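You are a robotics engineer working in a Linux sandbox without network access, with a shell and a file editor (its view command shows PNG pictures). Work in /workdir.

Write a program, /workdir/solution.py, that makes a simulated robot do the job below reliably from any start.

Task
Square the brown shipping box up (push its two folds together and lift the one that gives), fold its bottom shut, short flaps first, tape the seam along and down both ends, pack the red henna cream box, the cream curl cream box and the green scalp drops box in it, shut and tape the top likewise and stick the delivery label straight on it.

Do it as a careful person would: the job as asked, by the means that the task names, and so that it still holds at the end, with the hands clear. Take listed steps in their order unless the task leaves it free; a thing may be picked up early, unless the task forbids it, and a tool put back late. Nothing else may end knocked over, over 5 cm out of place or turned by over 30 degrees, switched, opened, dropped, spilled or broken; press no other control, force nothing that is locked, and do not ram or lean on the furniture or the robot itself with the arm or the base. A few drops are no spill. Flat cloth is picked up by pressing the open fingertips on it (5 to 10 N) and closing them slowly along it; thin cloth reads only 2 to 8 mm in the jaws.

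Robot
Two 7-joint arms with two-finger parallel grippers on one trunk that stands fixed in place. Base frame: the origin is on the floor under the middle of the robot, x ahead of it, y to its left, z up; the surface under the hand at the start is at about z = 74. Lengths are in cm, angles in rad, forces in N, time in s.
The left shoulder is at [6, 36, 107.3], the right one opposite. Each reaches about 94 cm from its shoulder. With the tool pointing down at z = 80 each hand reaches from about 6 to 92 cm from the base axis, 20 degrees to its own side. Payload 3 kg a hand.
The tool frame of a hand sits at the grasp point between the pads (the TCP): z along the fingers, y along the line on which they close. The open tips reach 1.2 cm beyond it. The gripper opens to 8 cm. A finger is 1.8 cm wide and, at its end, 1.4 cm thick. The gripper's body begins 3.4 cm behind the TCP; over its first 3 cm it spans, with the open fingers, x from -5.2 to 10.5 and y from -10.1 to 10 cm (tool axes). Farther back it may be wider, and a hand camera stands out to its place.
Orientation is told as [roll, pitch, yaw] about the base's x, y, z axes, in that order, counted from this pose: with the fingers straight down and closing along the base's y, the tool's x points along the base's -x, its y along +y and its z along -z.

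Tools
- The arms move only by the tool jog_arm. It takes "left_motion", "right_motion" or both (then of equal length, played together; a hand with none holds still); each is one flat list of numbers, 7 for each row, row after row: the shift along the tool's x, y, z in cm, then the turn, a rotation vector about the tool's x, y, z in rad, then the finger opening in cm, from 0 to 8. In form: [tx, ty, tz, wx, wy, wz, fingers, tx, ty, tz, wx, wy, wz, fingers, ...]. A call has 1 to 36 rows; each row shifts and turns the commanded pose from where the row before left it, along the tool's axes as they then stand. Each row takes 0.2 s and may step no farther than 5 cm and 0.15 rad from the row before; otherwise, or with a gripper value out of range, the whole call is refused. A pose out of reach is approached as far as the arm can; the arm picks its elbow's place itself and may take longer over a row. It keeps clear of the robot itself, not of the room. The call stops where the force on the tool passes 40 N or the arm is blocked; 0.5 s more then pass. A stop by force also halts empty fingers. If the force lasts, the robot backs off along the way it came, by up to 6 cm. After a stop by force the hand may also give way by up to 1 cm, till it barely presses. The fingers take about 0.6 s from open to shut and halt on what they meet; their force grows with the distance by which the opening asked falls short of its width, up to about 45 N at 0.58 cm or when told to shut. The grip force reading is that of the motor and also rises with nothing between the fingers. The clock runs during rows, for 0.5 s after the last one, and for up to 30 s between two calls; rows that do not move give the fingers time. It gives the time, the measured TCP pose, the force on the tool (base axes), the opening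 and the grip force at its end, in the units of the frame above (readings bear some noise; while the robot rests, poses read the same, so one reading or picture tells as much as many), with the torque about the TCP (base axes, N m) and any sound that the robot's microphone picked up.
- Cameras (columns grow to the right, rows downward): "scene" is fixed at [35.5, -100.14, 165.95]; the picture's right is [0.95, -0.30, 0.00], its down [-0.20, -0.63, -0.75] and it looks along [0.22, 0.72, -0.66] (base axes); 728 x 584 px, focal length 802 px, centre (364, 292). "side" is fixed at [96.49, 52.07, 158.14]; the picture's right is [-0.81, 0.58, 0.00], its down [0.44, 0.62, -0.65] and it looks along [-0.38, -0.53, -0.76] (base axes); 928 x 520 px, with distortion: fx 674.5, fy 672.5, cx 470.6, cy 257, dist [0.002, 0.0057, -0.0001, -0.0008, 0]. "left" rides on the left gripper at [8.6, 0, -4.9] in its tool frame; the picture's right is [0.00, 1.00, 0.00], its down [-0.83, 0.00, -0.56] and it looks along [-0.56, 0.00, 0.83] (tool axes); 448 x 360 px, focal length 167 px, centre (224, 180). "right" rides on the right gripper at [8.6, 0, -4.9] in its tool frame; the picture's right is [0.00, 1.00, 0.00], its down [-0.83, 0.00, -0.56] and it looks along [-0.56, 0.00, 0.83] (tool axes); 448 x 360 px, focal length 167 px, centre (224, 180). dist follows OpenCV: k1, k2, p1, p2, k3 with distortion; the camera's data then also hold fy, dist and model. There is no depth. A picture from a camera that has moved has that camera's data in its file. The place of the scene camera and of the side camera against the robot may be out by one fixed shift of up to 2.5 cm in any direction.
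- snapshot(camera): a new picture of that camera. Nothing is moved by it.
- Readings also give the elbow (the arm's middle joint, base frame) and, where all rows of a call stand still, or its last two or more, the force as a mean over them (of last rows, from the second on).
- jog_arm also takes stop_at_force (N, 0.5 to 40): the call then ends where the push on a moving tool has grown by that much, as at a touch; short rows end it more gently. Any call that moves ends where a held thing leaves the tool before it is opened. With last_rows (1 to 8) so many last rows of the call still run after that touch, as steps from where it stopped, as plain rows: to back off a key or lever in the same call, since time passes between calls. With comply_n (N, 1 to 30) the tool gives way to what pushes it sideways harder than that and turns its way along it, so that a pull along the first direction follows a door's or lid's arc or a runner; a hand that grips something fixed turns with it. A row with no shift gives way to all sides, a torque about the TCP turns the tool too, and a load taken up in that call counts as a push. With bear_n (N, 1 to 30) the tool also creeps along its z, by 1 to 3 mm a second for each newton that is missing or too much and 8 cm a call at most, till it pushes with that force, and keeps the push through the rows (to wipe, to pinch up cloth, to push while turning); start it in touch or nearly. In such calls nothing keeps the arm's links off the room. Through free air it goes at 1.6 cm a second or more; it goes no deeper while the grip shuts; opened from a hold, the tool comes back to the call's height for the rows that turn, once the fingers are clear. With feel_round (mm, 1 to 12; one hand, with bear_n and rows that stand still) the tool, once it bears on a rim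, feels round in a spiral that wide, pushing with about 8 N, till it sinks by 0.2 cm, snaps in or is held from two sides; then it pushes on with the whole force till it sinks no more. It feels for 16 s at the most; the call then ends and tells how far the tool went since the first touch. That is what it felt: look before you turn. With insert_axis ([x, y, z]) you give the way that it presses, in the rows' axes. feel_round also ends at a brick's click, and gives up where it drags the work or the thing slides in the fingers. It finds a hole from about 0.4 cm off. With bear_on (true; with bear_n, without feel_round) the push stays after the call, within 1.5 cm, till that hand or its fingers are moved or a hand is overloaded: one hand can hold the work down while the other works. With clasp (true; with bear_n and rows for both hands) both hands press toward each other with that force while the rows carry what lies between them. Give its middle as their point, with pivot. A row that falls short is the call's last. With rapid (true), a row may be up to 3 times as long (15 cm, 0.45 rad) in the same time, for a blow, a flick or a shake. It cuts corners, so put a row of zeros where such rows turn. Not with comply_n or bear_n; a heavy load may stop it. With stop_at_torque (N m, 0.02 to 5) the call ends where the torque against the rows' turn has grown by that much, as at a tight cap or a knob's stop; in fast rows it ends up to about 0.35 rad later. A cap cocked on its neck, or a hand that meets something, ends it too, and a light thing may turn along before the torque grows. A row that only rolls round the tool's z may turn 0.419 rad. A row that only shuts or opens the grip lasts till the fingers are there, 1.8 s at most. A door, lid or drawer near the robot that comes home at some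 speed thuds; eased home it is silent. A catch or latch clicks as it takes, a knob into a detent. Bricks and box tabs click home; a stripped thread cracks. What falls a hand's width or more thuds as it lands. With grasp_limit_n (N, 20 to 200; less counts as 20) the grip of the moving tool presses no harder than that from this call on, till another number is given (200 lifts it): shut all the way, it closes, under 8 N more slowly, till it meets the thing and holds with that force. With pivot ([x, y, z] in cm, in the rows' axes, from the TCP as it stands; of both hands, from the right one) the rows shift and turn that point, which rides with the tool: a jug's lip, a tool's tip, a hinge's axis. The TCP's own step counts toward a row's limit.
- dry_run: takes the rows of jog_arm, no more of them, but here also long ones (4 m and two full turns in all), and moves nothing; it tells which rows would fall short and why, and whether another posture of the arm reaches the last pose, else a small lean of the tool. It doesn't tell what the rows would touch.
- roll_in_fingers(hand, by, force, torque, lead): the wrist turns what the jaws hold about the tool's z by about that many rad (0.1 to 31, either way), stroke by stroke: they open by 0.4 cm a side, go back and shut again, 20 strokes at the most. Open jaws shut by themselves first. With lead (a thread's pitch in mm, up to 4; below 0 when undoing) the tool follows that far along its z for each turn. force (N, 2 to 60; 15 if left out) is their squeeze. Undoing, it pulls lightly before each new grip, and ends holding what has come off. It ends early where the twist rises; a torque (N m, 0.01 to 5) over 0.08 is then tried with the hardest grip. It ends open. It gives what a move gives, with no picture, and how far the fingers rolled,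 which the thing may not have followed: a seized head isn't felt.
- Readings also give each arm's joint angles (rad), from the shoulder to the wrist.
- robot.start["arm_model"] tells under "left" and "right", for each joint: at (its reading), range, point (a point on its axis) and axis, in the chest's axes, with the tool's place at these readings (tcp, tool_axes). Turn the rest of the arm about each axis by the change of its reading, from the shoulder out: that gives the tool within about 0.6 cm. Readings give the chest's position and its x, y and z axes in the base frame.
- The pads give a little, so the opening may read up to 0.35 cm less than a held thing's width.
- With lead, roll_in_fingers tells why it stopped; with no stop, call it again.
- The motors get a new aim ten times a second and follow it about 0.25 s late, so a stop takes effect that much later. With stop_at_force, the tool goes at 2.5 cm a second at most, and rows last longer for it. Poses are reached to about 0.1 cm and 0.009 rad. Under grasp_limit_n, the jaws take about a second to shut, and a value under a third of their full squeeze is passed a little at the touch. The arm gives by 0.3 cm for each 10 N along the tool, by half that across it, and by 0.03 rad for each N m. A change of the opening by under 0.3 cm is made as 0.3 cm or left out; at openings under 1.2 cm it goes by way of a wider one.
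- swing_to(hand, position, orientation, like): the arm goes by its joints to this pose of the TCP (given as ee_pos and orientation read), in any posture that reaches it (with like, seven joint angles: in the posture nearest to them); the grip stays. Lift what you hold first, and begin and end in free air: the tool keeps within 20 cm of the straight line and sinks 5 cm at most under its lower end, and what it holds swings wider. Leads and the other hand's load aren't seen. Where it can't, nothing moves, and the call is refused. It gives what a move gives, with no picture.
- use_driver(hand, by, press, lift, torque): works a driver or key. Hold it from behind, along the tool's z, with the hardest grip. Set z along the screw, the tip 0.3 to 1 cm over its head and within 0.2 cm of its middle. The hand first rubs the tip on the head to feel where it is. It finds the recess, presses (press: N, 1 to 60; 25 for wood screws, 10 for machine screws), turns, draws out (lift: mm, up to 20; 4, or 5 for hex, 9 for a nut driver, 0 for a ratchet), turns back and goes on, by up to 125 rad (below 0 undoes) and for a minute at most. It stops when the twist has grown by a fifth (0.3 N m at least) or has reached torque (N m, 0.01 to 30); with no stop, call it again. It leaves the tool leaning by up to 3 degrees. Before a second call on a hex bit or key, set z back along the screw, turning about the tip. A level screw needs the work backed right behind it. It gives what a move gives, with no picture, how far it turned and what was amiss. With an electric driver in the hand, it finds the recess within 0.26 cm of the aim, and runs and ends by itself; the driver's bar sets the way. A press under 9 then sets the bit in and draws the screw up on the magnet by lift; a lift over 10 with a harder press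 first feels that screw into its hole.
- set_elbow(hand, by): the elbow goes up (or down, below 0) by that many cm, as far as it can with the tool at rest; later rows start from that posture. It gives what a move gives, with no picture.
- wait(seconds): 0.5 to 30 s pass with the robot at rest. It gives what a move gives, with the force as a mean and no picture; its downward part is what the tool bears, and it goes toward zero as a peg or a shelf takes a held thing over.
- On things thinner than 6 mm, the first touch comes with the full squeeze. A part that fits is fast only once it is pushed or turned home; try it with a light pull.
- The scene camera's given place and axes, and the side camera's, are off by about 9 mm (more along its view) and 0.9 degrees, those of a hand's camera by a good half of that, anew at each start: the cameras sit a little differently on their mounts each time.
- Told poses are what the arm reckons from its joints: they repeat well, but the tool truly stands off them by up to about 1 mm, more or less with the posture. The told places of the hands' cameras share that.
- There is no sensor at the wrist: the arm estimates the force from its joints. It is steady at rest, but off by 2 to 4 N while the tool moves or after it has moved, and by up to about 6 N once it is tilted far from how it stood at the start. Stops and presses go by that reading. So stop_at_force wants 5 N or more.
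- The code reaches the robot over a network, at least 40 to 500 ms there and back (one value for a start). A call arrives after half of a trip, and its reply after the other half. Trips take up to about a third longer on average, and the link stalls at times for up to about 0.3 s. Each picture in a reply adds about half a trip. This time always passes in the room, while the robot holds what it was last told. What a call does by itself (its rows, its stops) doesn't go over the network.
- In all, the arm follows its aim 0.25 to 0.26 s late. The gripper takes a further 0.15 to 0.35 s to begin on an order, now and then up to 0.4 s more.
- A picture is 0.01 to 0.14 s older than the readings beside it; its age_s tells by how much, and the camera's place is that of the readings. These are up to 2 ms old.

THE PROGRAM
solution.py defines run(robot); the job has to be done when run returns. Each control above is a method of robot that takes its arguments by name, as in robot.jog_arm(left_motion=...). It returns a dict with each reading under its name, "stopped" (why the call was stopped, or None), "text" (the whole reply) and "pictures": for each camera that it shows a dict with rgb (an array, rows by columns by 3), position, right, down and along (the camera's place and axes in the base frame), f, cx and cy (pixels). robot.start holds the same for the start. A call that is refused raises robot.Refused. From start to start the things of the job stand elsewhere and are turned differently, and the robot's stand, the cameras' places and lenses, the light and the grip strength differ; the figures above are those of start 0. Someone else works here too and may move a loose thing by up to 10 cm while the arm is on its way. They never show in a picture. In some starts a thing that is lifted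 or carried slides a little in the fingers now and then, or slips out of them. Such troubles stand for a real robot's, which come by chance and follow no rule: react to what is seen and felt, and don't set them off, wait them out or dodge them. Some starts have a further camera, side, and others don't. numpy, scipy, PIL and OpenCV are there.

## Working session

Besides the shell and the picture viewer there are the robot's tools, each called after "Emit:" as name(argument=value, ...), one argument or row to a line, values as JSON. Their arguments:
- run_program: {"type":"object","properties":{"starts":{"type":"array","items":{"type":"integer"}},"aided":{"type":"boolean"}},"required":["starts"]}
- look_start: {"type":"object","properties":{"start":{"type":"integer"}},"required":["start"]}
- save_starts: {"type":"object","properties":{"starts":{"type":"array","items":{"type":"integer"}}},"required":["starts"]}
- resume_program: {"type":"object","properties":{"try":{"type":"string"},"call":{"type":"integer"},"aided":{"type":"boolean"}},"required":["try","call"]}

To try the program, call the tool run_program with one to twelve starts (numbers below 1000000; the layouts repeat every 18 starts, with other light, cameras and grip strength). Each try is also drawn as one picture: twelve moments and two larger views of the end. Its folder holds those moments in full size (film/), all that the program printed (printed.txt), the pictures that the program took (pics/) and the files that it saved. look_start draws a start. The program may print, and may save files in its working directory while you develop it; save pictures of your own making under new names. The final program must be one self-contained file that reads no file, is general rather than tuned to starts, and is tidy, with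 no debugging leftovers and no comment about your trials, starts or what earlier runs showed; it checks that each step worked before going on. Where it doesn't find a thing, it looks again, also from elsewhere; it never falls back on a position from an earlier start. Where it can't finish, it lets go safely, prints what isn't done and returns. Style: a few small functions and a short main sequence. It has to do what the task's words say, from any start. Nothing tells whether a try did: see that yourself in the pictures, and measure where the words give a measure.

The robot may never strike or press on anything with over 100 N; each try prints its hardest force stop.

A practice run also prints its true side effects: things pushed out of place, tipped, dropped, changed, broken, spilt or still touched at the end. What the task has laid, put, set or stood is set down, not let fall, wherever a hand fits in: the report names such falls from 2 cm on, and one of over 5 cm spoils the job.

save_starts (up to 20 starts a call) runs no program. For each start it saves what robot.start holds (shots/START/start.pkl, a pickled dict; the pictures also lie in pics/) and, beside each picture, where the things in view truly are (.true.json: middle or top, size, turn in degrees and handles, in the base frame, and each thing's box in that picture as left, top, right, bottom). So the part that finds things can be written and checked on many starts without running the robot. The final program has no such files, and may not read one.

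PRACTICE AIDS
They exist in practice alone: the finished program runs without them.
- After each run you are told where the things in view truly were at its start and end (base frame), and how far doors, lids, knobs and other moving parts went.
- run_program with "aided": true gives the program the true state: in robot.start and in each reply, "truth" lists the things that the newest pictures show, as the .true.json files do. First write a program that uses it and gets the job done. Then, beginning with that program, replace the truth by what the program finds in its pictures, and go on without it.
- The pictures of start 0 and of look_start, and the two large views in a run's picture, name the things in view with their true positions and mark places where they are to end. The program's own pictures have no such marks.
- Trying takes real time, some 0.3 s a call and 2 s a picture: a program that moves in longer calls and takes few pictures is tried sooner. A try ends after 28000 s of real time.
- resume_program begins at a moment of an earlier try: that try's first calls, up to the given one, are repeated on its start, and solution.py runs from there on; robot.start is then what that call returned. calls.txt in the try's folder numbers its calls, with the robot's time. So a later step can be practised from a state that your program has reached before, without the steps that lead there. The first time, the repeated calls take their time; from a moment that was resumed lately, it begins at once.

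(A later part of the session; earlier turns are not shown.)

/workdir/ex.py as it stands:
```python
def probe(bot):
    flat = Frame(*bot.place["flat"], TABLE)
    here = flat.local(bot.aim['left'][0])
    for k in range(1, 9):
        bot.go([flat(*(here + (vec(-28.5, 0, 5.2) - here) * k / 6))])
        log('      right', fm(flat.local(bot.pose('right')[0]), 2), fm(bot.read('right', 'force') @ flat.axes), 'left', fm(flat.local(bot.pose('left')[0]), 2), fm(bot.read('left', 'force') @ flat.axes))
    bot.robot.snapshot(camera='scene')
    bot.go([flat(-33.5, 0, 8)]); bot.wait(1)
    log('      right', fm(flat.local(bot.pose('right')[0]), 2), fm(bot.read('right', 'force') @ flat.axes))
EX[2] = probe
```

```bash
cd /workdir && cat src/e_steps.py src/g_main.py
```

```text
# ---------------------------------------------------------------- finding things

SURVEY = [((48, 25, 108, 0), (48, -48, 108, 0)), ((54, 12, 101, 80), (60, -30, 101, -80)), ((62, 3, 106, 0), (62, -40, 106, 0)),
          ((60, 12, 100, -90), (60, -42, 100, 90)), ((56, 8, 98, -170), (58, -33, 98, 170))]


def tour(bot, lift):
    """Pictures of the table from a round of poses, as (hand, picture)."""
    pictures = []
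    for poses in SURVEY:
        bot.go(*[bot.above(hand, vec(x, y, z + lift), yaw, 8) for hand, (x, y, z, yaw) in zip(HANDS, poses)], step=4.5)
        pictures += [(hand, bot.picture(hand)) for hand in HANDS]
    return pictures


def best_fit(fits, enough=1.):
    """The first of the fits (quality, ...) that is good enough, or else the best."""
    tried = []
    for result in fits:
        tried.append(result)
        if result[0] >= enough:
            break
    return max(tried, key=lambda result: result[0])


def fit_thing(views, name, guess, reaches=WIDE[1:]):
    (pose,), (quality,) = fit(views, [MODELS[name]], [guess], reaches)
    return quality, pose


def locate(views, name, near=None, enough=.55):
    """Of the places that look like a thing, the one where its shape fits best. Gives the fit's quality and the pose."""
    return best_fit((fit_thing(views, name, orient_flat(views, pose) if name == "flat" else pose, WIDE)
                 for pose in search(views, *PATTERNS[name], near)), enough)


def settle(views, name, guess):
    """Fits a thing near a guess. A carton's long sides alone may hold a fit, so places along its length are tried too."""
    shifts = (0, 1, -1, 2, -2, 3, -3, 4, -4, 5, -5) if name in CARTONS else (0,)
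    return best_fit((fit_thing(views, name, guess + rz(guess[2]) @ (shift, 0, 0)) for shift in shifts), .9)


def survey(bot):
    """Finds everything on the table, calibrates the hand cameras on it and chooses where to work."""
    pictures = tour(bot, bot.attempt % 3 * 4)
    bot.colour = {hand: table_colour([picture for side, picture in pictures if side == hand]) for hand in HANDS}
    views = [View(hand, picture, bot.colour[hand], bot.mount[hand]) for hand, picture in pictures]
    models = [MODELS[name] for name in THINGS]
    poses, qualities = fit(views, models, [locate(views, name, enough=0)[1] for name in THINGS], calibrate=True)
    if qualities.min() < .55:
        poses, qualities = fit(views, models, [locate(views, name)[1] for name in THINGS], calibrate=True)
    if qualities.min() < .4:
        raise Trouble("not everything on the table was recognised")
    bot.place = dict(zip(THINGS, poses))
    map_room(bot, views)
    bot.work, bot.taping = choose_work_place(bot), choose_taping_place(bot)


def find(bot, name, views):
    """Updates the place of a thing from new views. Tells by how much it has shifted."""
    before = bot.place[name]
    quality, pose = settle(views, name, before)
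    if quality < (.8 if name in CARTONS else .55):
        found = locate(views, name, before)
        quality, pose = best_fit([(quality, pose), found, settle(views, name, found[1])])
    if quality < {"label": .8, "gun": .5}.get(name, .35):
        raise Trouble(f"the {name} is not where it was")
    bot.place[name] = pose
    return norm(pose[:2] - before[:2]) + abs(wrap(pose[2] - before[2], 0, 180)) / 10


def look_around(bot):
    return [View(hand, picture, bot.colour[hand], bot.mount[hand]) for hand, picture in tour(bot, 6)]


def find_again(bot, names):
    """Looks for things all over the table."""
    views = look_around(bot)
    for name in names:
        bot.place[name] = locate(views, name)[1]
        find(bot, name, views)


def watch(bot, centre, height):
    """Views of a place from both sides."""
    def watching(hand):
        position, yaw = vec(centre[0] - 3, centre[1] + 21.5 * SIDE[hand], height), -83 * SIDE[hand]
        return [bot.above(hand, position, yaw)[0], (position, rz(yaw) @ ry(-22) @ down(), 8)]

    bot.go(*[[bot.raised(hand, height - 4)] for hand in HANDS])
    bot.go(*map(watching, HANDS))
    return bot.look(*HANDS)


def find_box(bot, rims=None):
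    """Measures the box, trying the heights of its rim that are possible. Gives the views."""
    pose, rims = bot.place["box"], rims or [bot.rim]
    for lift in (0, 5):
        views = watch(bot, pose, (rims[-1] or ON_FLAPS) + 18.5 + lift)
        trials = [(rim, np.r_[pose[:6], angle, angle] if rim else np.r_[pose[:3], angle, pose[4:]])
                  for rim in rims for angle in ((0, 50, 90) if rim else (12, 40, 65, 87))]
        quality, pose, rim = best_fit((*fit_box(views, *trial), trial[0]) for trial in trials)
        if quality > .45:
            bot.place["box"], bot.rim = pose, rim
            return views
        pose = np.r_[pose[:2], bot.place["box"][2:]]
    raise Trouble("the box was not recognised")


def close_in(bot, name, stance, heights):
    """Comes down over a thing by stages and looks at each, starting anew if the thing has been moved.

    stance gives (position, yaw, gap) for each hand that is to work on the thing.
    """
    for _ in range(5):
        bot.go(**{hand: [bot.raised(hand, position[2] + heights[0])] for hand, (position, _, _) in stance().items()})
        for height in heights:
            routes = {hand: bot.above(hand, position + (0, 0, height), *rest) for hand, (position, *rest) in stance().items()}
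            bot.go(**routes)
            if find(bot, name, bot.look(*routes)) > 1.5:
                break
        else:
            return {hand: (position, down(yaw), gap) for hand, (position, yaw, gap) in stance().items()}
    raise Trouble(f"the {name} does not stay in its place")


# ---------------------------------------------------------------- making room

def slide(bot, hand, name, plan, spot, gap, force, heights, turn=None):
    """Presses the fingertips on a spot of a thing and slides it through the poses that plan gives.

    turn is the hand's yaw against the thing's; unless it is given, the fingertips stand along the thing.
    """
    def pressing(pose, turn):
        return Frame(*pose, TABLE).world(spot) + (0, 0, 1.7), pose[2] + turn, gap

    middle = plan()[:, 2].mean()
    turn = wrap(middle + 90, WRIST[hand], 180) - middle if turn is None else turn
    over = close_in(bot, name, lambda: {hand: pressing(bot.place[name], turn)}, heights)[hand]
    bot.go(**{hand: [over]}, step=2)
    bot.go(**{hand: [(over[0] - (0, 0, 1.3), None, None)]}, step=.06, stop_at_force=5)
    path = plan()
    bot.go(**{hand: [grip(gap)] * 4}, bear_n=force)
    height = bot.aim[hand][0][2]
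    route = [(vec(*position[:2], height), down(yaw), gap) for position, yaw, _ in (pressing(pose, turn) for pose in path)]
    bot.go(**{hand: route}, step=1.5, turn=5, bear_n=force)
    bot.place[name] = path[-1]
    bot.go(**{hand: [bot.raised(hand, height + heights[0])]})
    bot.take_pose(hand)
    find(bot, name, bot.look(hand))


def holding_carton(name, pose, depth):
    """Where the left hand holds a carton at a pose, with its grasp point at a depth under the top."""
    return Frame(*pose, TABLE).world((GRIP_OFFSET, 0, CARTONS[name][2] - depth)), pose[2], CARTONS[name][1] + 1.7


def off_centre(bot, name):
    """Whether the table shows where either end of the carton in the jaws should be."""
    (length, _, height), (view,) = CARTONS[name], bot.look("left")
    view.limit[1] = len(view.rgb) - 4       # one end lies beyond the fingers
    ends = block((1 - length / 2, length / 2 - 1), np.linspace(-1.2, 1.2, 9), (height,))
    return share([view], "table", Frame(*bot.place[name], TABLE).world(ends))[0].reshape(2, -1).mean(1).max() > .7


def pick(bot, name, depth):
    """Takes a carton with the left hand and lifts it."""
    (_, width, height), bot.depth = CARTONS[name], depth
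    bot.go(right=bot.above("right", HOME["right"], 0))
    for _ in range(3):
        if not choose_grasp(bot, name)[1]:
            slide(bot, "left", name, lambda: choose_nudge(bot, name), (0, 0, height), 4, 6, (14, 7))
        yaw = choose_grasp(bot, name)[0][2]
        grasp = close_in(bot, name, lambda: {"left": holding_carton(
            name, turned(bot.place[name], wrap(bot.place[name][2], yaw, 180)), depth)}, (16, 7.5))["left"]
        if choose_grasp(bot, name)[1]:
            break
    bot.go([(grasp[0] + (0, 0, depth + 2), *grasp[1:])], step=2.5)
    if bot.go([grasp], stop_at_force=7):
        raise Trouble(f"the fingers did not pass the {name} carton")
    bot.go([grip(0)] * 3, grasp_limit_n=20)
    if not height - .6 < bot.read("left", "finger_gap") < width + .6:       # it may have fallen on its side
        raise Trouble(f"the {name} carton was not gripped")
    if bot.attempt < 4 and off_centre(bot, name):                           # glare must not hold the job up for good
        raise Trouble(f"the {name} carton is not gripped where it should be")
    bot.holding = name
    bot.go([bot.raised("left", TABLE + 14)], step=2.5)


def release(bot, hand, gap):
    bot.holding = None
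    bot.go(**{hand: [grip(gap)] * 3})


def set_aside(bot, name):
    """Sets the carton in the hand down where it is out of the way."""
    pose = choose_parking(bot, name, bot.zone)
    position, yaw, gap = holding_carton(name, pose, bot.depth)
    bot.go([bot.raised("left", bot.rim + 15 if bot.rim else TABLE + (12 if "flat" in bot.place else 23))], step=2.5)
    bot.go(bot.above("left", vec(*position[:2], bot.aim["left"][0][2]), yaw) + [(position + (0, 0, 2.5), None, None)], step=3)
    bot.go([(position, None, None)], stop_at_force=6)
    release(bot, "left", gap)
    bot.place[name] = pose
    bot.go([bot.raised("left", TABLE + 18)])
    find(bot, name, bot.look("left"))


def clear_zone(bot):
    """Sets the cartons that lie in the work zone aside."""
    for _ in range(6):
        in_way = [name for name in CARTONS if crowding(clearance(bot.zone), bot.place[name], carton_print(name), .7)]
        if not in_way:
            return
        name = max(in_way, key=lambda name: bot.place[name][1] + 99 * choose_grasp(bot, name)[1])
        pick(bot, name, .9)
        set_aside(bot, name)
    raise Trouble("the cartons could not be set aside")


def make_room(bot):
    """Clears the way and slides the flat box to where it can be squared up."""
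    if bot.attempt:
        find_again(bot, ["flat", *CARTONS])
    for _ in range(4):
        path = choose_flat_path(bot)
        there = norm((path[-1] - path[0]) * (1, 1, .3)) < 1.8
        bot.zone = work_zone(bot, path[:1] if there else path)
        clear_zone(bot)
        if there:
            return
        bot.go(bot.above("left", HOME["left"], 0))
        slide(bot, "right", "flat", lambda: choose_flat_path(bot), (3, 0, 1.4), 8, 12, (24, 14))
    raise Trouble("the flat box could not be brought into place")


# ---------------------------------------------------------------- squaring up

PUSHES = [(0, 1.15), (8, 1.1), (14, .7), (20, .4), (30, .2), (40, .1), *[(angle, 0) for angle in range(50, 91, 10)]]


def lying(bot):
    """The frame of the box on its side, as that of the flat box, and how far it stands open."""
    if "flat" in bot.place:
        return Frame(*bot.place["flat"], TABLE), 0
    *pose, skew = bot.place["box"][:4]
    return Frame(*Frame(*pose).world((8.5 - WALL * sin(skew), 0, 0))[:2], pose[2], TABLE), 90 - skew


def bend_flap(bot, flat):
    """While the right hand holds the box open, the end of the left hand's body bends a short flap in."""
    def bending(angle, back=0.):
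        return flat.tip(vec(-21.5 - back, -5.7, 3.5) + rz(angle) @ (0, -6.5, 0), down(90 + 1.25 * angle), (0, -10.1, 0))

    # Leaning a little past square, with the right hand's body settled on its edge, the box stays open without the left hand.
    bot.go(right=[flat(2.7, 0, 14.8), flat(2.7, 0, 14.1), flat(3.3, 0, 13.5)], step=.3)
    bot.go(right=[grip(5)] * 5, bear_n=20, bear_on=True)
    bot.go(right=[flat(4.1, 0, 13.4), grip(5)], step=.1, bear_n=22, bear_on=True)
    bot.go([flat(-27.8, 0, 4.5)], step=.12)
    bot.go([flat(-28.5, 0, 5.2), flat(-33.5, 0, 8), flat(-34, -12.4, 8, down(90), 0), flat(-33.5, -12.2, 5.5)])
    if bot.go([bending(0, 1.5)], stop_at_force=12):
        raise Trouble("something lies beside the flap")
    bot.go([bending(0)])
    bot.go([bending(angle) for angle in range(10, 61, 10)] + [grip(0)] * 5, step=.7)
    bot.go([bending(30, 1), bending(0, 2)], step=1.5)
    bot.go([flat(-34, -12, 27)], [flat(5.5, 0, 16.5), flat(10, 0, 27)], step=2)
    bot.take_pose("right")


def square_up(bot):
    """Pushes the folds together, lifts the one that gives, and bends a short flap in to keep the box open."""
    def pushing(side, angle, push, height=0):
        """As the box opens, the body of the left hand takes over from its fingers, and rises to keep the wrist clear."""
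        rise, sunk = max(angle - 50, 0) / 20, 0 if was_flat else 1.2
        x, z = ((-20.5 + push - max(.8, 5.2 - ((5 + rise) * cos(angle) - .3) / max(sin(angle), .1)), 1.5 + rise) if side > 0 else
                (4.35 + 17 * cos(angle) - push, max(1.5, .9 + 17 * sin(angle) - max(rise / 2, sunk))))
        return lying(bot)[0](x, 0, z + height, down(90 - 90 * side), 5)

    if bot.attempt:
        flat = lying(bot)[0]
        bot.zone |= covered((*flat.origin[:2], flat.yaw), SQUARING_FINGERS)
        find_again(bot, CARTONS)
        clear_zone(bot)
    was_flat = "flat" in bot.place
    if was_flat:
        close_in(bot, "flat", lambda: {hand: (pushing(SIDE[hand], 0, -1.2)[0], bot.place["flat"][2] + 90 - 90 * SIDE[hand], 5)
                                       for hand in HANDS}, (24, 16))
    else:
        find_box(bot)
        bot.both(pushing, [(lying(bot)[1], -3, 22)])
    flat, opened = lying(bot)
    bot.both(pushing, [(opened, -2, 6)], step=2)
    if bot.both(pushing, [(opened, -1.5)], stop_at_force=10):
        raise Trouble("something lies beside the box")
    bot.place.pop("flat", None)
    bot.place["box"] = vec(*flat.world((-8.5 + WALL * cos(opened), 0, 0))[:2], flat.yaw, 90 - opened, 0, 0, 0, 0)
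    try:
        bot.both(pushing, [(opened, np.interp(opened, *zip(*PUSHES)))], step=.5)
        bot.both(pushing, [step for step in PUSHES if step[0] > opened], step=.8)
        bot.place["box"] = vec(*flat.world((-8.5, 0, 0))[:2], flat.yaw, 12, 26, 0, 0, 0)
        bend_flap(bot, flat)
    except Trouble:
        bot.go(right=[flat(23, 0, 17)])     # lets the box sink back in its place
        raise
    find_box(bot)
    if bot.place["box"][3] > 24:
        raise Trouble("the box did not stay open")


def stand_up(bot):
    """Takes the open box by a bottom flap and stands it on its top flaps."""
    def carrying(centre, yaw, height, pitch):
        return Frame(*centre, yaw, TABLE + height)(*rx(-pitch) @ vec(0, -11.55, rise), rx(90 - pitch) @ down())

    if bot.attempt:
        find_box(bot, (None, ON_FLAPS))
        if bot.rim:
            return
        if bot.place["box"][3] > 24:
            square_up(bot)
    middle, yaw, rise = bot.place["box"][:2], bot.place["box"][2], WALL * cos(bot.place["box"][3])
    top = Frame(*middle, yaw, TABLE + 2 * rise + .3)
    bot.go(bot.above("left", top.world((-13, -15.5, 17)), yaw, 6), bot.above("right", HOME["right"], 0))
    bot.go([top(-14, -13.5, 12, rx(60) @ down()), top(-14, -16, 0, rx(90) @ down()), top(0, -16, 0)])
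    bot.go([top(0, -11.55, 0)], step=2)
    bot.go([grip(0)] * 3, grasp_limit_n=200)
    if not .1 < bot.read("left", "finger_gap") < .7:
        release(bot, "left", 6)
        raise Trouble("the flap was not gripped")
    bot.holding = "box"
    upright = bot.work[:2] + ((rz(FOLD_YAW) - rz(yaw)) @ (0, rise, 0))[:2]
    bot.go([carrying(middle, yaw, 14.5, 12), carrying(.7 * middle + .3 * upright, yaw, 21, 45), carrying(upright, yaw, 22, 90),
            carrying(bot.work[:2], FOLD_YAW, 22, 90), carrying(bot.work[:2], FOLD_YAW, 16.5, 90)], step=2.5, turn=7)
    bot.go([carrying(bot.work[:2], FOLD_YAW, 13.4, 90)], stop_at_force=7)
    release(bot, "left", 3)
    bot.go([bot.raised("left", TABLE + 38)])
    bot.place["box"][:3], bot.rim = turned(bot.work, FOLD_YAW), ON_FLAPS
    find_box(bot)


# ---------------------------------------------------------------- the job

def let_go(bot):
    """Sets down what is held and takes the hands clear."""
    if bot.holding in CARTONS:
        set_aside(bot, bot.holding)
    elif bot.holding == "gun":
        with suppress(Trouble):
            bot.go([bot.raised("left", bot.rim + 16)], [(bot.aim["right"][0] + (0, 0, 9), None, None)], step=2)
        bot.home(*HANDS)
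        put_gun_back(bot)
    elif bot.holding == "label":
        lay_label(bot)
    elif bot.holding == "box":
        bot.go([(bot.aim["left"][0] - (0, 0, 12), None, None)], stop_at_force=7)
        release(bot, "left", 6)
    bot.holding = None
    with suppress(Trouble):
        bot.go(*[[grip(min(bot.read(hand, "finger_gap") + 1.2, 8))] * 3 for hand in HANDS])
    with suppress(Trouble):
        bot.go(*[[(position - 5 * axes[:, 2], None, None)] for position, axes, _ in bot.aim.values()], step=1.5)
    with suppress(Trouble):
        bot.go(*[[bot.raised(hand, TABLE + 34), grip(8)] for hand in HANDS], step=3)
    bot.home(*HANDS)


def attempt(bot, name, step):
    """Tries a step up to eight times, letting go after each failure. Tells whether it worked."""
    for bot.attempt in range(8):
        for action in (step, let_go, let_go):
            try:
                action(bot)
                if action is step:
                    return True
                break
            except (Trouble, bot.robot.Refused) as trouble:
                print(f"Trouble with {name}: {trouble}")
    return False


STEPS = [("finding the things", survey), ("making room", make_room), ("squaring up", square_up), ("standing the box", stand_up),
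         ("folding the bottom", fold_flaps), ("taping the bottom", tape), ("turning the box over", turn_over),
         *[(f"packing the {name} carton", lambda bot, name=name: pack_carton(bot, name)) for name in SLOTS],
         ("folding the top", fold_flaps), ("taping the top", tape), ("the label", stick_label),
         ("putting the tape gun back", restore_gun), ("taking the hands clear", let_go)]


def run(robot):
    bot = Bot(robot)
    for number, step in enumerate(STEPS):
        if not attempt(bot, *step):
            print("Not done:", ", ".join(name for name, _ in STEPS[number:]))
            return
```

```bash
cd /workdir
cat off.py seq.py proof.py build.sh; ls runs/107_start216; cat runs/107_start216/printed.txt | head -40
```

```text
"""exec me: load(run) -> function view(name) with the survey's calibration"""
import glob, json, sys, types
exec(''.join(open(f).read() for f in sorted(glob.glob('/workdir/src/*.py'))))
from PIL import Image, ImageDraw
def picture(f):
    c=json.load(open(f[:-3]+'json')); c['rgb']=np.array(Image.open(f).convert('RGB'))
    r,d,a=(vec(*c[k]) for k in ('right','down','along')); X=-.83*d-.56*a; Z=-.56*d+.83*a
    c['fingertips']=vec(*c['position'])+X*(1-8.6)+Z*(1.2+4.9); return f.split('_')[-1][:-4],c
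def load(run):
    d='/workdir/runs/'+run; n=sum('snapshot' in l for l in open(d+'/calls.txt')); P=sorted(glob.glob(d+'/pics/*.png'))[-n:]
    bot=types.SimpleNamespace(attempt=0,mount={h:np.zeros(6) for h in HANDS},rim=None)
    global tour; tour=lambda b,l:[picture(f) for f in P[:10]]
    survey(bot)
    def view(tag):
        h,c=picture([f for f in P if f.split('/')[-1].startswith(str(tag))][0]); v=View(h,c,bot.colour[h],bot.mount[h]); v.raw=c['rgb']; return v
    return bot,view
def draw(v,name,pose):
    im=Image.fromarray(v.raw); D=ImageDraw.Draw(im); parts=MODELS[name][1](pose)
    for x,y in v.project(between(parts,outline(v,parts))): D.ellipse((x-1,y-1,x+1,y+1),fill='yellow')
    return im
"""seq.py RUN_startN [from to]: compact list of the calls (durations; snapshots with camera place)"""
import json,glob,sys
d='/workdir/runs/'+sys.argv[1]; a,b=(map(int,sys.argv[2:4]) if len(sys.argv)>2 else (0,9999))
L=[l.split() for l in open(d+'/calls.txt')]
P=sorted(glob.glob(d+'/pics/*.json')); S=[l for l in L if l[3]=='snapshot']; P=P[len(P)-len(S):]
M={l[0]:p for l,p in zip(S,P)}
out=[];t=0
for l in L:
    s=l[3][:2]
    if l[3]=='snapshot':
        c=json.load(open(M[l[0]])); s='[%s %s %.0f,%.0f,%.0f]'%(l[0],M[l[0]].split('/')[-1][:5],*c['position'])
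    elif s=='jo': s='%.1f'%(float(l[1])-t)
    t=float(l[1])
    if a<=int(l[0])<=b: out.append(s)
print(' '.join(out))
"""proof.py RUN: one row per start: bottom seam/near/far, packed, top seam/near/far, label"""
import sys, glob, json, numpy as np
from PIL import Image, ImageDraw
rows=[]
for d in sorted(glob.glob('/workdir/runs/'+sys.argv[1]+'_*')):
    if len(sys.argv)>2 and d.split('start')[-1] not in sys.argv[2:]: continue
    P=sorted(glob.glob(d+'/pics/*.png')); C=[json.load(open(p[:-3]+'json')) for p in P]
    def at(z,cam,tol=.7): return [k for k,(p,c) in enumerate(zip(P,C)) if cam in p and abs(c['position'][2]-z)<tol]
    def ends(z):
        L,R=at(z,'left'),at(z,'right'); K=[k for k in L if k+1 in R and np.dot(C[k]['along'][:2],C[k+1]['along'][:2])<0 and abs(C[k]['along'][2]-C[k+1]['along'][2])<.03 and C[k]['along'][2]<-.8 and C[k]['along'][0]<-.3 or k+1 in R and C[k]['along'][0]>.4 and C[k+1]['along'][0]<-.4]
        return [K[-1]-1,K[-1],K[-1]+1] if K else [None]*3
    pk=at(84.25+13+4.9,'left',.6)
    top=ends(84.25+14+4.9); pk=[k for k in pk if top[0] is None or k<top[0]]
    K=ends(92.65+14+4.9)+[pk[-1] if pk else None]+top+[len(P)-1]
    row=Image.new('RGB',(8*224,180))
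    for i,k in enumerate(K):
        if k is not None: row.paste(Image.open(P[k]).convert('RGB').crop((74,10,374,250)).resize((224,180)),(i*224,0))
    ImageDraw.Draw(row).text((3,3),d.split('_')[-1],fill='yellow'); rows.append(row)
S=Image.new('RGB',(8*224,180*len(rows)))
for i,r in enumerate(rows): S.paste(r,(0,180*i))
S.save('/workdir/proof.png')
#!/bin/bash
# build.sh -> final solution ; build.sh "dict(...)" [ex.py] -> with dev harness (and an experiment)
cd /workdir; cat src/*.py > solution.py; rm -rf st/v[0-9]*
if [ -n "$1" ]; then python3 - "$1" <<'Q'
import sys
open('/workdir/solution.py','a').write(open('/workdir/dev.py').read().replace('%CFG%',sys.argv[1]))
Q
fi
[ -n "$2" ] && cat $2 >> solution.py
cd /tmp && python3 -c "exec(open('/workdir/solution.py').read())" && wc -l /workdir/solution.py
calls.txt
film
film.png
pics
printed.txt
solution.py
Trouble with taping the bottom: the gun slipped out of the hand
Trouble with turning the box over: stopped in row 4 (right hand): the force on the tool passed its limit at 40 N (the readings are from after the stop); the commanded pose is now the measured one
Trouble with turning the box over: a pose is out of reach
Trouble with turning the box over: a pose is out of reach
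Trouble with turning the box over: a pose is out of reach
Trouble with turning the box over: a pose is out of reach
Trouble with turning the box over: a pose is out of reach
Trouble with turning the box over: a pose is out of reach
Trouble with turning the box over: a pose is out of reach
Not done: turning the box over, packing the green carton, packing the cream carton, packing the red carton, folding the top, taping the top, the label, putting the tape gun back, taking the hands clear
```

```bash
cd /workdir && cat src/c_vision.py
```

```text
# ---------------------------------------------------------------- vision

# Ranges of log(red / green), log(blue / green) and log(green), all relative to the table's colour.
COLOURS = {"table": ((-.08, .08), (-.12, .09), (-1.2, 1)), "card": ((.25, .5), (-.42, -.08), (-2, 1)),
           "red": ((.33, 9), (-.07, 1), (-2, 1)), "cream": ((.16, .29), (-.08, .075), (-.1, 2)),
           "green": ((-9, -.1), (-9, 0), (-1.2, 1)), "white": ((.1, .22), (.085, .25), (.1, 2)),
           "tape": ((.33, 1), (-2, -.42), (-2, 1))}
CELL, CORNER = .5, vec(15, -95)         # the map of the table
WIDE = (16, 9, 5, 3, 2)                 # how far edges are sought, in pixels, from a rough guess on
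GRID = np.stack(np.meshgrid(*[c + CELL * np.arange(n) for c, n in zip(CORNER, (190, 320))], indexing="ij"), -1)


def table_colour(pictures):
    pixels = np.vstack([p["rgb"][:220:3, ::3].reshape(-1, 3) for p in pictures]) + 4.
    greenish = (pixels[:, 1] > 1.02 * pixels[:, 0]) & (pixels[:, 1] > pixels[:, 2]) & (pixels[:, 1] > 50)
    return np.median(pixels[greenish], 0)


class View:
    """A hand camera's picture. mount is the camera's error of place and axes, shared by its views."""

    def __init__(self, hand, picture, table, mount):
        self.hand, self.mount = hand, mount
        self.place = vec(*picture["position"])
        self.axes = Rotation.from_matrix(np.c_[picture["right"], picture["down"], picture["along"]]).as_matrix()
        self.focal, self.centre = vec(picture["f"], picture.get("fy", picture["f"])), vec(picture["cx"], picture["cy"])
        image = picture["rgb"].astype(np.float32)
        if picture.get("dist") is not None:
            image = cv2.undistort(image, np.r_[np.c_[np.diag(self.focal), self.centre], [[0, 0, 1]]], vec(*picture["dist"]))
        self.rgb = (cv2.GaussianBlur(image, (0, 0), .7) + 4) / table.astype(np.float32)
        self.limit = vec(image.shape[1], self.project(picture["fingertips"])[1]) - 4

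    def mask(self, colour):
        red, green, blue = np.log(self.rgb).transpose(2, 0, 1)
        tests = zip((red - green, blue - green, green), COLOURS[colour])
        return np.all([(low < value) & (value < high) for value, (low, high) in tests], 0).astype(np.float32)

    def contrast(self, colour):
        """A picture in which a thing of that colour is brighter than what lies round it."""
        warmth = self.rgb[..., 0] - self.rgb[..., 1]
        return {"green": -warmth, "white": self.rgb[..., 2] - .3}.get(colour, warmth)

    def project(self, points, mount=None):
        mount = self.mount if mount is None else mount
        local = ((points - self.place) @ self.axes - mount[:3]) @ rot(np.radians(mount[3:]))
        return self.centre - .5 + self.focal * local[..., :2] / np.maximum(local[..., 2:], .5)

    def shows(self, pixels):
        """Which of the pixels lie in the picture, above the fingers."""
        return ((pixels > 3) & (pixels < self.limit)).all(-1)


def sample(image, pixels):
    return map_coordinates(image, [pixels[..., 1], pixels[..., 0]], order=1, mode="nearest")


def share(views, colour, points):
    """For each point, the share of the views of it that show the colour there, and their number."""
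    hits, count = np.zeros((2, *points.shape[:-1]))
    for view in views:
        pixels = view.project(points)
        seen = view.shows(pixels)
        hits += seen * sample(view.mask(colour), pixels)
        count += seen
    return hits / np.maximum(count, 1), count


def level(z):
    return np.dstack([GRID, np.full(GRID.shape[:2], z)])


def search(views, layers, yaws, near=None):
    """Yields the poses on the table that best show a pattern of (colour, height, weight of x and y) layers."""
    maps = [share(views, colour, level(z))[0].astype(np.float32) for colour, z, _ in layers]
    offsets = np.stack(np.meshgrid(*[CELL * np.arange(-56, 57)] * 2, indexing="ij"), -1)
    scores = []
    for yaw in yaws:
        kernels = [weight(*np.moveaxis(offsets @ rz(yaw)[:2, :2], -1, 0)).astype(np.float32) for _, _, weight in layers]
        scores.append(np.mean([cv2.filter2D(m, -1, k / k[k > 0].sum(), borderType=cv2.BORDER_CONSTANT)
                               for m, k in zip(maps, kernels)], 0))
    best = np.max(scores, 0) * (GRID[..., 0] < 96 if near is None else norm(GRID - near[:2], axis=-1) < 16)
    for _ in range(3):
        cell = np.unravel_index(best.argmax(), best.shape)
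        yield vec(*GRID[cell], yaws[np.argmax([score[cell] for score in scores])])
        best[norm(GRID - GRID[cell], axis=-1) < 7] = 0


def patch(length, width, centre=(0, 0), rim=2.5):
    """A weight that is 1 on a rectangle and negative round it."""
    def weight(x, y):
        outside = np.maximum(abs(x - centre[0]) - length / 2, abs(y - centre[1]) - width / 2)
        return np.where(outside < 0, 1, -.5 * (outside < rim))
    return weight


def outline(view, parts):
    """Points along the silhouette of convex parts: corner numbers, the share between them, and the normals."""
    pixels, first = view.project(np.vstack(parts)), np.cumsum([0] + [len(part) for part in parts])
    hulls = [a + cv2.convexHull(pixels[a:b].astype(np.float32), returnPoints=False)[:, 0] for a, b in zip(first, first[1:])]
    rows = []
    for hull in hulls:
        for i, j in zip(hull, np.roll(hull, -1)):
            length = norm(pixels[j] - pixels[i])
            if 1 < length < 2000:
                normal = (pixels[j] - pixels[i])[::-1] * (1, -1) / length
                rows += [(i, j, t, *normal) for t in np.linspace(0, 1, 3 + int(min(length / 5, 60)))[1:-1]]
    rows = np.reshape(rows, (-1, 5))
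    at = view.project(between(parts, rows))
    keep = view.shows(at)
    for hull in hulls:
        corners, edges = pixels[hull], pixels[np.roll(hull, -1)] - pixels[hull]
        offsets = (at + .3 * rows[:, 3:])[:, None] - corners
        keep &= (offsets[..., 0] * edges[:, 1] - offsets[..., 1] * edges[:, 0] > 0).any(1)
    return rows[keep]


def between(parts, rows):
    corners = np.vstack(parts)
    return corners[rows[:, 0].astype(int)] * (1 - rows[:, 2:3]) + corners[rows[:, 1].astype(int)] * rows[:, 2:3]


def find_edges(view, colour, parts, reach):
    """Looks across the silhouette for the thing's edge. Gives the rows with one, its pixels, and the rows' number."""
    rows = outline(view, parts)
    at, steps = view.project(between(parts, rows)), np.arange(-reach - 1.5, reach + 1.6, .5)
    profile = sample(view.contrast(colour), at[:, None] + steps[:, None] * rows[:, None, 3:])
    drop = profile[:, :-6] - profile[:, 6:]
    inner, each = (drop - .5 * abs(profile[:, 6:]))[:, 1:-1], np.arange(len(rows))
    peak = inner.argmax(1) + 1
    before, top, after = (drop[each, peak + k] for k in (-1, 0, 1))
    found = (inner.max(1) > .025) & (2 * top > before + after)
    shift = steps[peak + 3] + .5 * np.clip((after - before) / np.maximum(4 * top - 2 * before - 2 * after, 1e-6), -2, 2)
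    return rows[found], (at + shift[:, None] * rows[:, 3:])[found], len(rows)


def fit(views, models, guesses, reaches=WIDE[1:], calibrate=False):
    """Fits models (colour, shape function) to their edges in the views.

    Gives their parameters and the share of each outline that lies on an edge. With calibrate
    the cameras' mounts are fitted too.
    """
    cuts = np.cumsum([len(guess) for guess in guesses])
    mounts = {view.hand: view.mount for view in views}
    start = np.concatenate([*guesses, *(mounts.values() if calibrate else ())])
    firmness = np.concatenate([np.where(np.arange(len(guess)) < 2, 1, .2) for guess in guesses] + [np.ones(len(start) - cuts[-1])])

    def errors(values):
        *poses, rest = np.split(values, cuts)
        trial = dict(zip(mounts, rest.reshape(-1, 6)))
        shapes = [shape(pose) for (_, shape), pose in zip(models, poses)]
        return [((view.project(between(shapes[n], rows), trial.get(view.hand)) - pixels) * rows[:, 3:]).sum(1)
                for n, view, rows, pixels, _ in edges]

    def residuals(values, scale):
        error = np.concatenate(errors(values)) / scale
        return np.r_[scale * np.sign(error) * np.sqrt(np.log1p(error ** 2)), firmness * (values - start)]

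    values = start
    for reach in reaches:
        poses = np.split(values, cuts)[:-1]
        edges = [(n, view, *find_edges(view, colour, shape(poses[n]), reach))
                 for n, (colour, shape) in enumerate(models) for view in views]
        values = start + least_squares(lambda step: residuals(start + step, reach / 4), values - start, method="lm",
                                       x_scale=1., max_nfev=15 * len(start)).x
        for mount, new in zip(mounts.values(), values[cuts[-1]:].reshape(-1, 6)):
            mount[:] = new
    good, total = np.zeros((2, len(models)))
    for (n, *_, count), error in zip(edges, errors(values)):
        good[n] += (abs(error) < 1.5).sum()
        total[n] += count
    return np.split(values, cuts)[:-1], good / np.maximum(total, 25)


# ---------------------------------------------------------------- the things

def rigid(colour, *parts):
    return colour, lambda pose: [Frame(*pose, TABLE).world(part) for part in parts]


def disc(x, y, radius, zs):
    return np.array([rz(a) @ vec(radius, 0, z) + (x, y, 0) for a in range(0, 360, 15) for z in zs])


def carton_block(name):
    length, width, height = CARTONS[name]
    return block((-length / 2, length / 2), (-width / 2, width / 2), (0, height))


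# The flat box has x toward the fold that gives and y toward its top flaps. The gun's origin is where it is
# gripped, with x toward its roller. The label has x toward the end that lies on the feeder.
ROLL = disc(8.92, 2.65, 5.33, (.5, 5.55))
HANDLE = np.vstack([block((-9.8, 2.8), (-.95, .95), (1.6, 4.25)), block((-9.3, 2.8), (-.45, .45), (1.1, 4.75))])
LABEL = block((-5.7, 5.7), (-3.8, 3.8), (0,))
MODELS = {name: rigid(name, carton_block(name)) for name in CARTONS}
MODELS["flat"] = rigid("card", block((-20.5, 3.5), (-13.6, 13.6), (0, .35)), block((-3.5, 20.5), (-13.6, 13.6), (1.05, 1.4)),
                       block((-20.5, -3.5), (-13.15, 13.15), (.45, .8)), block((3.5, 20.5), (-13.15, 13.15), (.3, .65)))
MODELS["label"] = rigid("white", LABEL + (0, 0, 7.5))
MODELS["gun"] = rigid("red", ROLL, HANDLE)
PATTERNS = {name: ([(name, TABLE + size[2], patch(*size[:2]))], range(-90, 90, 10)) for name, size in CARTONS.items()}
PATTERNS["flat"] = [("card", TABLE + 1, patch(41, 27.2))], range(-180, 0, 4)
PATTERNS["label"] = [("white", TABLE + 7.5, patch(11.4, 7.6, rim=2))], range(-90, 90, 10)
PATTERNS["gun"] = [("red", TABLE + 4.4, patch(12, 2.4, (-3.8, 0), 2)), ("red", TABLE + 5.5, patch(6, 6, (8.9, 2.6), 2)),
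                   ("tape", TABLE + 4.5, lambda x, y: 1. * (abs(np.hypot(x - 8.9, y - 2.6) - 4.6) < 1))], range(-180, 180, 8)

# How a tape gun that has fallen may lie: its roll, its pitch and the height of its handle. Each is a quarter turn from the next.
RESTS = {"gun upside down": (180, 0, 2.8), "gun on its back": (270, 21.5, 4.5), "fallen gun": (0, 0, 2.9)}


def resting(rest, points):
    roll, pitch, height = RESTS[rest]
    return (points - (0, 0, 2.9)) @ (ry(-pitch) @ rx(roll)).T + (0, 0, height)


MODELS |= {rest: rigid("red", resting(rest, ROLL), resting(rest, HANDLE)) for rest in RESTS}
PATTERNS |= {rest: ([PATTERNS["gun"][0][0], ("tape", TABLE + 5, patch(11, 9, resting(rest, ROLL).mean(0)[:2], 0))], range(-180, 180, 8))
             for rest in RESTS}


def box_parts(skew, flaps, lower_flaps):
    """The walls and the flaps, from the middle of the rim. The upper flaps are those at -x, +x, -y and +y."""
    along, across, up = vec(1, 0, 0), rz(-skew)[:, 1], vec(0, 0, 1)
    parts = [np.vstack([block((-x, x), (-y, y), (-10.1, -.1)) for x, y in ((12, 8.72), (12.22, 8.1))]) @ [along, across, up]]
    hinges = [(-END * along - up / 4, -across, 7.9), (END * along - up / 4, across, 7.9),
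              (-WALL * across, along, 11.6), (WALL * across, -along, 11.6)]
    for (middle, axis, half), angle in zip(hinges, flaps):
        flap, axes = block((-half, half), (-.17, .17), (0, 8.5)), [axis, np.cross(up, axis), up]
        parts += [middle + flap @ rx(angle) @ axes] + [(middle + flap @ axes) * (1, 1, -1) - 10.1 * up] * lower_flaps
    return parts


def fit_box(views, rim, pose):
    """Finds the box near a pose: x, y, yaw, skew and the upper flaps' angles. With no rim it lies on its side."""
    def shape(pose):
        parts = box_parts(pose[3], pose[4:], rim != UPRIGHT)
        if rim:
            return [Frame(*pose[:3], rim).world(part) for part in parts]
        return [Frame(*pose[:3], TABLE + .25 + WALL * cos(pose[3])).world((part + (0, 0, 5.05)) @ rx(-90)) for part in parts]

    layers = ([("card", z, patch(24.6, 17.6)) for z in (TABLE + 1, rim - 1)] if rim else
              [("card", TABLE + .5 + WALL * cos(pose[3]) * (1 + k), patch(24.6, 27, (k * WALL * sin(pose[3]), 0))) for k in (-1, 1)])
    place = next(search(views, layers, pose[2] + np.arange(-40, 41, 8), pose))
    (rough,), _ = fit(views, [("card", shape)], [np.r_[place, pose[3:]]], WIDE[:3])
    (pose,), (quality,) = fit(views, [("card", shape)], [np.r_[rough[:4], pose[4:]]])
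    return quality, pose


def orient_flat(views, pose):
    """Turns the flat box's pose by half a turn if the dark slots between its flaps lie the other way."""
    def brightness(x):
        ratios = []
        for view in views:
            lines = block((-12, -10, -8, 8, 10, 12), x + np.arange(-2, 2.1, .25), (1,))[:, [1, 0, 2]].reshape(6, -1, 3)
            pixels = view.project(Frame(*pose, TABLE).world(lines))
            values = sample(view.rgb[..., 1], pixels)[view.shows(pixels).all(1)]
            ratios += [line.min() / np.median(line) for line in values]
        return np.median(ratios or [.8])
    return turned(pose, wrap(pose[2] + 180 * (brightness(3.5) < brightness(-3.5)), -90))
```

```bash
cd /workdir && python3 seq.py 107_start216 105 260; echo; python3 proof.py 107; cat dev.py; cat ed.py
```

```text
[105 133_r 48,-46,113] sw sw 1.1 3.2 [110 139_l 48,16,112] [111 140_r 48,-46,113] 3.9 1.9 5.8 2.7 1.1 2.4 [118 148_l 50,14,113] [119 149_r 50,-49,113] sw sw 1.1 2.1 [124 155_r 54,-61,104] 1.8 [126 157_r 54,-61,95] 2.2 8.6 1.9 1.9 2.8 3.8 2.3 6.7 1.9 2.6 2.2 2.8 4.0 1.7 8.8 2.8 2.1 7.6 3.0 2.0 1.6 2.1 sw sw 1.0 3.2 [153 188_l 50,14,112] [154 189_r 50,-49,113] 5.6 [156 191_l 26,-27,111] 5.1 [158 194_r 82,-16,112] 2.9 3.2 [161 197_l 39,25,119] [162 198_r 39,-48,119] 3.2 [164 200_l 53,4,112] [165 201_r 59,-22,112] 3.0 [167 203_l 53,3,117] [168 204_r 53,-40,117] 3.4 [170 206_l 60,21,111] [171 207_r 60,-51,111] 3.0 [173 210_l 65,10,109] [174 211_r 66,-35,109] 9.4 [176 213_r 68,-41,109] 3.4 [178 215_r 68,-61,109] 3.5 [180 217_r 87,-57,109] 3.3 4.5 [183 221_r 62,-52,108] 1.8 [185 223_r 61,-52,98] 2.4 2.2 1.6 1.7 1.7 3.2 sw sw 1.2 [195 234_l 39,25,119] [196 235_r 39,-48,119] 3.3 [198 237_l 52,4,112] [199 238_r 59,-22,112] 3.0 [201 240_l 53,3,117] [202 241_r 53,-40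,117] 3.6 [204 243_l 60,21,111] [205 244_r 60,-51,111] 3.0 [207 246_l 64,9,109] [208 247_r 66,-35,109] 9.4 [210 250_r 68,-41,109] 3.4 [212 252_r 68,-61,109] 3.4 [214 254_r 87,-57,109] 3.4 4.6 [217 257_r 62,-52,108] 1.9 [219 259_r 62,-52,98] 3.0 2.4 1.7 2.5 2.1 [225 266_r 63,-42,107] 1.3 6.1 [228 269_r 89,-48,109] 1.9 [230 271_r 89,-48,96] 1.9 1.7 1.3 1.2 sw sw 1.8 [238 280_l 39,25,119] [239 281_r 39,-48,119] 3.8 [241 283_l 53,4,112] [242 284_r 59,-22,112] 3.8 [244 286_l 53,3,117] [245 287_r 53,-40,117] 3.4 [247 289_l 60,21,111] [248 290_r 60,-51,111] 3.8 [250 292_l 64,10,109] [251 293_r 66,-35,109] 9.6 [253 296_r 68,-40,109] 3.4 [255 298_r 68,-59,109] 3.6 [257 300_r 87,-56,109] 3.0 2.1 [260 303_r 89,-48,109]



# ================= dev harness
import pickle, os, time, traceback, json
CFG = %CFG%
LOG = open('log.txt', 'a', buffering=1); TRUTH = {}; NOTES = []; N = [0]; BOT = [None]; EX = {}
def fm(v, n=1): return ','.join('0' if abs(x) < .5 * 10 ** -n else '%.*f' % (n, x) for x in np.atleast_1d(v))
def log(*a): print(*a, file=LOG)
def brief(T):
    o = {}
    for n, t in T.items():
        if 'now' in t:
            k = ''.join(w[0] for w in n.split()[1:])
            if k == 'bw': o['W'] = 180 - t['now']
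            elif k[1] == 'w': o['W'] = t['now']
            elif abs(t['now']) > 1.5 and not (k[1] == 'b' and abs(t['now'] - 90) < 1): o[k[:2]] = t['now']
    s = ' '.join('%s=%.0f' % kv for kv in sorted(o.items()))
    if 'box' in T: b = T['box']; s += f" B {fm(b['centre'])} y{b['yaw']:.0f} t{b['tilt']}"
    return s
class Spy:
    def __init__(s, r): s.r, s.start, s.Refused, s.lastb, s.seen = r, r.start, r.Refused, '', []
    def __getattr__(s, name):
        def call(**kw):
            R = getattr(s.r, name)(**kw); N[0] += 1; BOT[0].now = R.get('t', 0)
            T = {t['name'].replace('brown shipping box', 'box'): t for t in R.get('truth') or []}
            for t in T.values(): t['n'] = N[0]
            TRUTH.update(T)
            fr = [f for f in traceback.extract_stack()[:-1] if f.name not in ('go', 'both', 'look', 'picture', '<listcomp>', 'swing', 'home', 'wait', 'release')][-1]
            t = f"#{N[0]} {fr.name}:{fr.lineno} {name[:4]} {kw.get('camera', '')}"
            if 'left_ee_pos' in R:
                for h in HANDS:
                    if h + '_motion' in kw or kw.get('hand') == h or fr.name == 'bend_flap':
                        t += f" |{h[0]} {fm(R[h + '_ee_pos'])} e {fm(np.array(R[h + '_ee_pos']) - BOT[0].aim[h][0]) if name == 'jog_arm' else ''} F {fm(R[h + '_force'], 0)} g{R[h + '_finger_gap']:.1f}" + (f"/{R[h + '_grip_force']:.0f}" if R[h + '_grip_force'] > 3 else '')
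                        if CFG.get('q') or 'out of reach' in R['text']: t += ' q' + fm(R[h + '_joint angles']) + ' E' + fm(R[h + '_elbow'], 0)
                        if h == 'right' and BOT[0].holding == 'gun': t += ' T%.2f' % (vec(*R['right_ft_torque']) @ Rotation.from_euler('xyz', R['right_orientation']).as_matrix() @ down() @ GUN_LEAN.T)[2]
                ex = [l for l in R['text'].split('\n') if not l.startswith(('t:', 'left_', 'right_', 'chest', 'stops so far', 'left joints', 'right joints')) and l not in s.seen and not (l.startswith('hardest') and s.seen.append(l))]
                if ex: t += ' !! ' + ' '.join(ex).replace('the force on the tool', 'F').split('; the commanded')[0][:260]
            hn = BOT[0].holding
            if hn and hn != 'box' and 'left_ee_pos' in R:
                tn = dict(red='red henna cream box', cream='cream curl cream box', green='green scalp drops box', label='delivery label', gun='red tape gun')[hn]
                if tn in T:
                    h = 'right' if hn == 'gun' else 'left'; A = Rotation.from_euler('xyz', R[h + '_orientation']).as_matrix() @ down()
                    t += f" H {fm((vec(*T[tn]['centre']) - R[h + '_ee_pos']) @ A @ (GUN_LEAN.T if hn == 'gun' else np.eye(3)), 2 if hn == 'gun' else 1)} t{T[tn].get('tilt')}"
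            b = brief(T)
            if b and b != s.lastb: t += ' || ' + b; s.lastb = b
            log(t); return R
        return call
def true_pose(name):
    T = TRUTH
    try:
        if name == 'flat':
            a, b = [vec(*T[k]['centre'][:2]) for k in ('box left wall', 'box back wall')]; d = (b - a) / norm(b - a)
            return vec(*a + 12 * d, np.degrees(np.arctan2(d[1], d[0])))
        if name == 'gun':
            g = T['red tape gun']; return vec(*(vec(*g['centre']) + rz(g['yaw']) @ vec(-5.36, -1.67, 0))[:2], g['yaw'])
        if name in ('box', 'tube'):
            f, k = vec(*T['box']['centre']), vec(*T['box back wall']['centre']); W = 180 - T['box back wall']['now']; y = T['box']['yaw']
            if name == 'tube': return vec(*(f + rz(y) @ vec(8.5, 0, 0))[:2], y, W)
            y = wrap(y, 0, 180); d = (k - f) @ rz(y)
            return vec(*(f + k)[:2] / 2, y, d[0] / d[1])
        t = T[dict(red='red henna cream box', cream='cream curl cream box', green='green scalp drops box', label='delivery label')[name]]
        return vec(*t['centre'][:2], t['yaw'] + 90)
    except KeyError: return None
def err(name, p):
    t = true_pose(name)
    return '' if t is None else 'err ' + fm([*(p - t)[:2], wrap(p[2] - t[2], 0, 180), *(p[3:len(t)] - t[3:])], 2)
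_View = View
class View(_View):
    def __init__(s, hand, picture, table, mount): _View.__init__(s, hand, picture, table, mount); s.raw = (hand, picture, table, mount.copy())
def note(bot, tag, views, *r):
    if r:
        t = true_pose('box' if r[2] else 'tube'); e = ''
        if t is not None:
            if r[2]: t[3] = np.degrees(np.arctan(t[3]))
            else: t[:2] += (rz(t[2]) @ (-8.5 + 8.6 * cos(t[3]), 0, 0))[:2]; t[3] = 90 - t[3]
            e = 'err ' + fm(r[1][:4] - t)
        log('    box', r[2], fm(r[1]), 'q%.2f' % r[0], e)
    pickle.dump(dict(tag=tag, n=N[0], views=[v.raw for v in views], truth=dict(TRUTH), place={k: np.array(v) for k, v in bot.place.items()}, rim=bot.rim,
                     aim=dict(bot.aim), pose={h: bot.pose(h) for h in HANDS}, true={k: true_pose(k) for k in ('box', 'tube', 'gun', 'label')}), open('n%03d_%s.pkl' % (N[0], tag), 'wb'))
_fit = fit
def fit(views, models, guesses, *a, **k):
    t = time.process_time(); P, Q = _fit(views, models, guesses, *a, **k)
    for m, p, q in zip(models, P, Q):
        n = [k for k in MODELS if MODELS[k] is m]
        if not n and m[0] != 'card':
            b = box_frame(BOT[0]); log('    packed' if len(a[0]) == 5 else '    label', fm(b.local([*p[:2], 0])[:2]), fm(p[2] - b.yaw), q); note(BOT[0], 'in', views)
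        if n: log('    fit', *n, fm(p), 'q%.2f' % q, err(n[0], p) if n else '', 't%.1f' % (time.process_time() - t))
    if k.get('calibrate'): note(BOT[0], 'survey', views)
    return P, Q
_fit_box, _find_box, _is_taped, BEST = fit_box, find_box, is_taped, []
def fit_box(views, rim, pose):
    r = _fit_box(views, rim, pose)
    if BEST and BEST[0] is not views: flush()
    if not BEST or r[0] > BEST[1]: BEST[:] = views, *r, rim
    return r
def flush():
    if BEST: note(BOT[0], 'box', *BEST); BEST.clear()
def find_box(*a):
    try: return _find_box(*a)
    finally: flush()
def is_taped(bot): r = _is_taped(bot); log('    taped', r); return r
def variant():
    for k in range(99):
        try: os.mkdir(f'/workdir/st/v{k}'); log('VARIANT', k); print('variant', k); return k
        except FileExistsError: pass
def run(robot):
    import glob
    first = 0
    if 'at' in CFG:
        first, n, extra = CFG['at']; f = glob.glob('/workdir/runs/' + CFG['src'] + '_' + os.getcwd().split('_')[-1] + f'/state{first}.pkl')[0]
        state, _, T = pickle.load(open(f, 'rb')); bot = BOT[0] = Bot(Spy(robot)); keep = dict(aim=bot.aim, reply=bot.reply)
        bot.__dict__.update(state); bot.__dict__.update(keep); TRUTH.update(T); N[0] = n; exec(extra); log('from', f)
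    elif robot.start.get('t', 1) > 0:
        files = sorted(glob.glob('/workdir/runs/*_' + os.getcwd().split('_')[-1] + '/state*.pkl'))[::-1]
        for f in files:
            state, n, T = pickle.load(open(f, 'rb'))
            if n and -.1 < robot.start['t'] - state['reply']['t'] < CFG.get('tol', 3.5) and CFG.get('src', '') in f: break
        else: print('no state', robot.start['t'], os.getcwd(), len(files)); return
        first = int(f.split('state')[1][:-4]); bot = BOT[0] = Bot(Spy(robot)) if 'left_ee_pos' in robot.start else Bot.__new__(Bot)
        bot.__dict__.update(state); bot.robot = Spy(robot); TRUTH.update(T); N[0] = n; log('from', f)
    else: bot = BOT[0] = Bot(Spy(robot))
    for k in range(first, CFG.get('last', len(STEPS) - 1) + 1):
        pickle.dump(({a: b for a, b in bot.__dict__.items() if a != 'robot'}, N[0], TRUTH), open(f'state{k}.pkl', 'wb'))
        log(f"== {k} {STEPS[k][0]} call {N[0]} t {bot.reply['t']:.0f}")
        def step(b, f=EX.get(k, STEPS[k][1])):
            try: f(b)
            except Exception as e:
                log('XX', ' <- '.join(f'{f.name}:{f.lineno}' for f in traceback.extract_tb(e.__traceback__)[::-1][:-1]), repr(e)[:200]); print('step', k, 'call', N[0], end=' ')
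                if 'truth' in robot.start or 1:
                    for c in ('scene',):
                        try: bot.robot.snapshot(camera=c)
                        except Exception: pass
                raise
        try: ok = step(bot) or True if CFG.get('once') else attempt(bot, STEPS[k][0], step)
        except Exception as e: ok = False; print(repr(e)[:150])
        if not ok: print('FAILED', k, STEPS[k][0], 'call', N[0]); return
        if k == 0 and bot.work is not None: log('    work', fm(bot.work))
    print('done', N[0], bot.reply['t'])
def sub(f,a,b,n=1):
    s=open('/workdir/src/'+f).read(); assert s.count(a)>=1,(f,a); assert n==0 or s.count(a)==n,(f,a,s.count(a)); open('/workdir/src/'+f,'w').write(s.replace(a,b))
def between(f,a,b,new):
    s=open('/workdir/src/'+f).read(); i=s.index(a); j=s.index(b,i) if b else len(s); open('/workdir/src/'+f,'w').write(s[:i]+new+s[j:])
```

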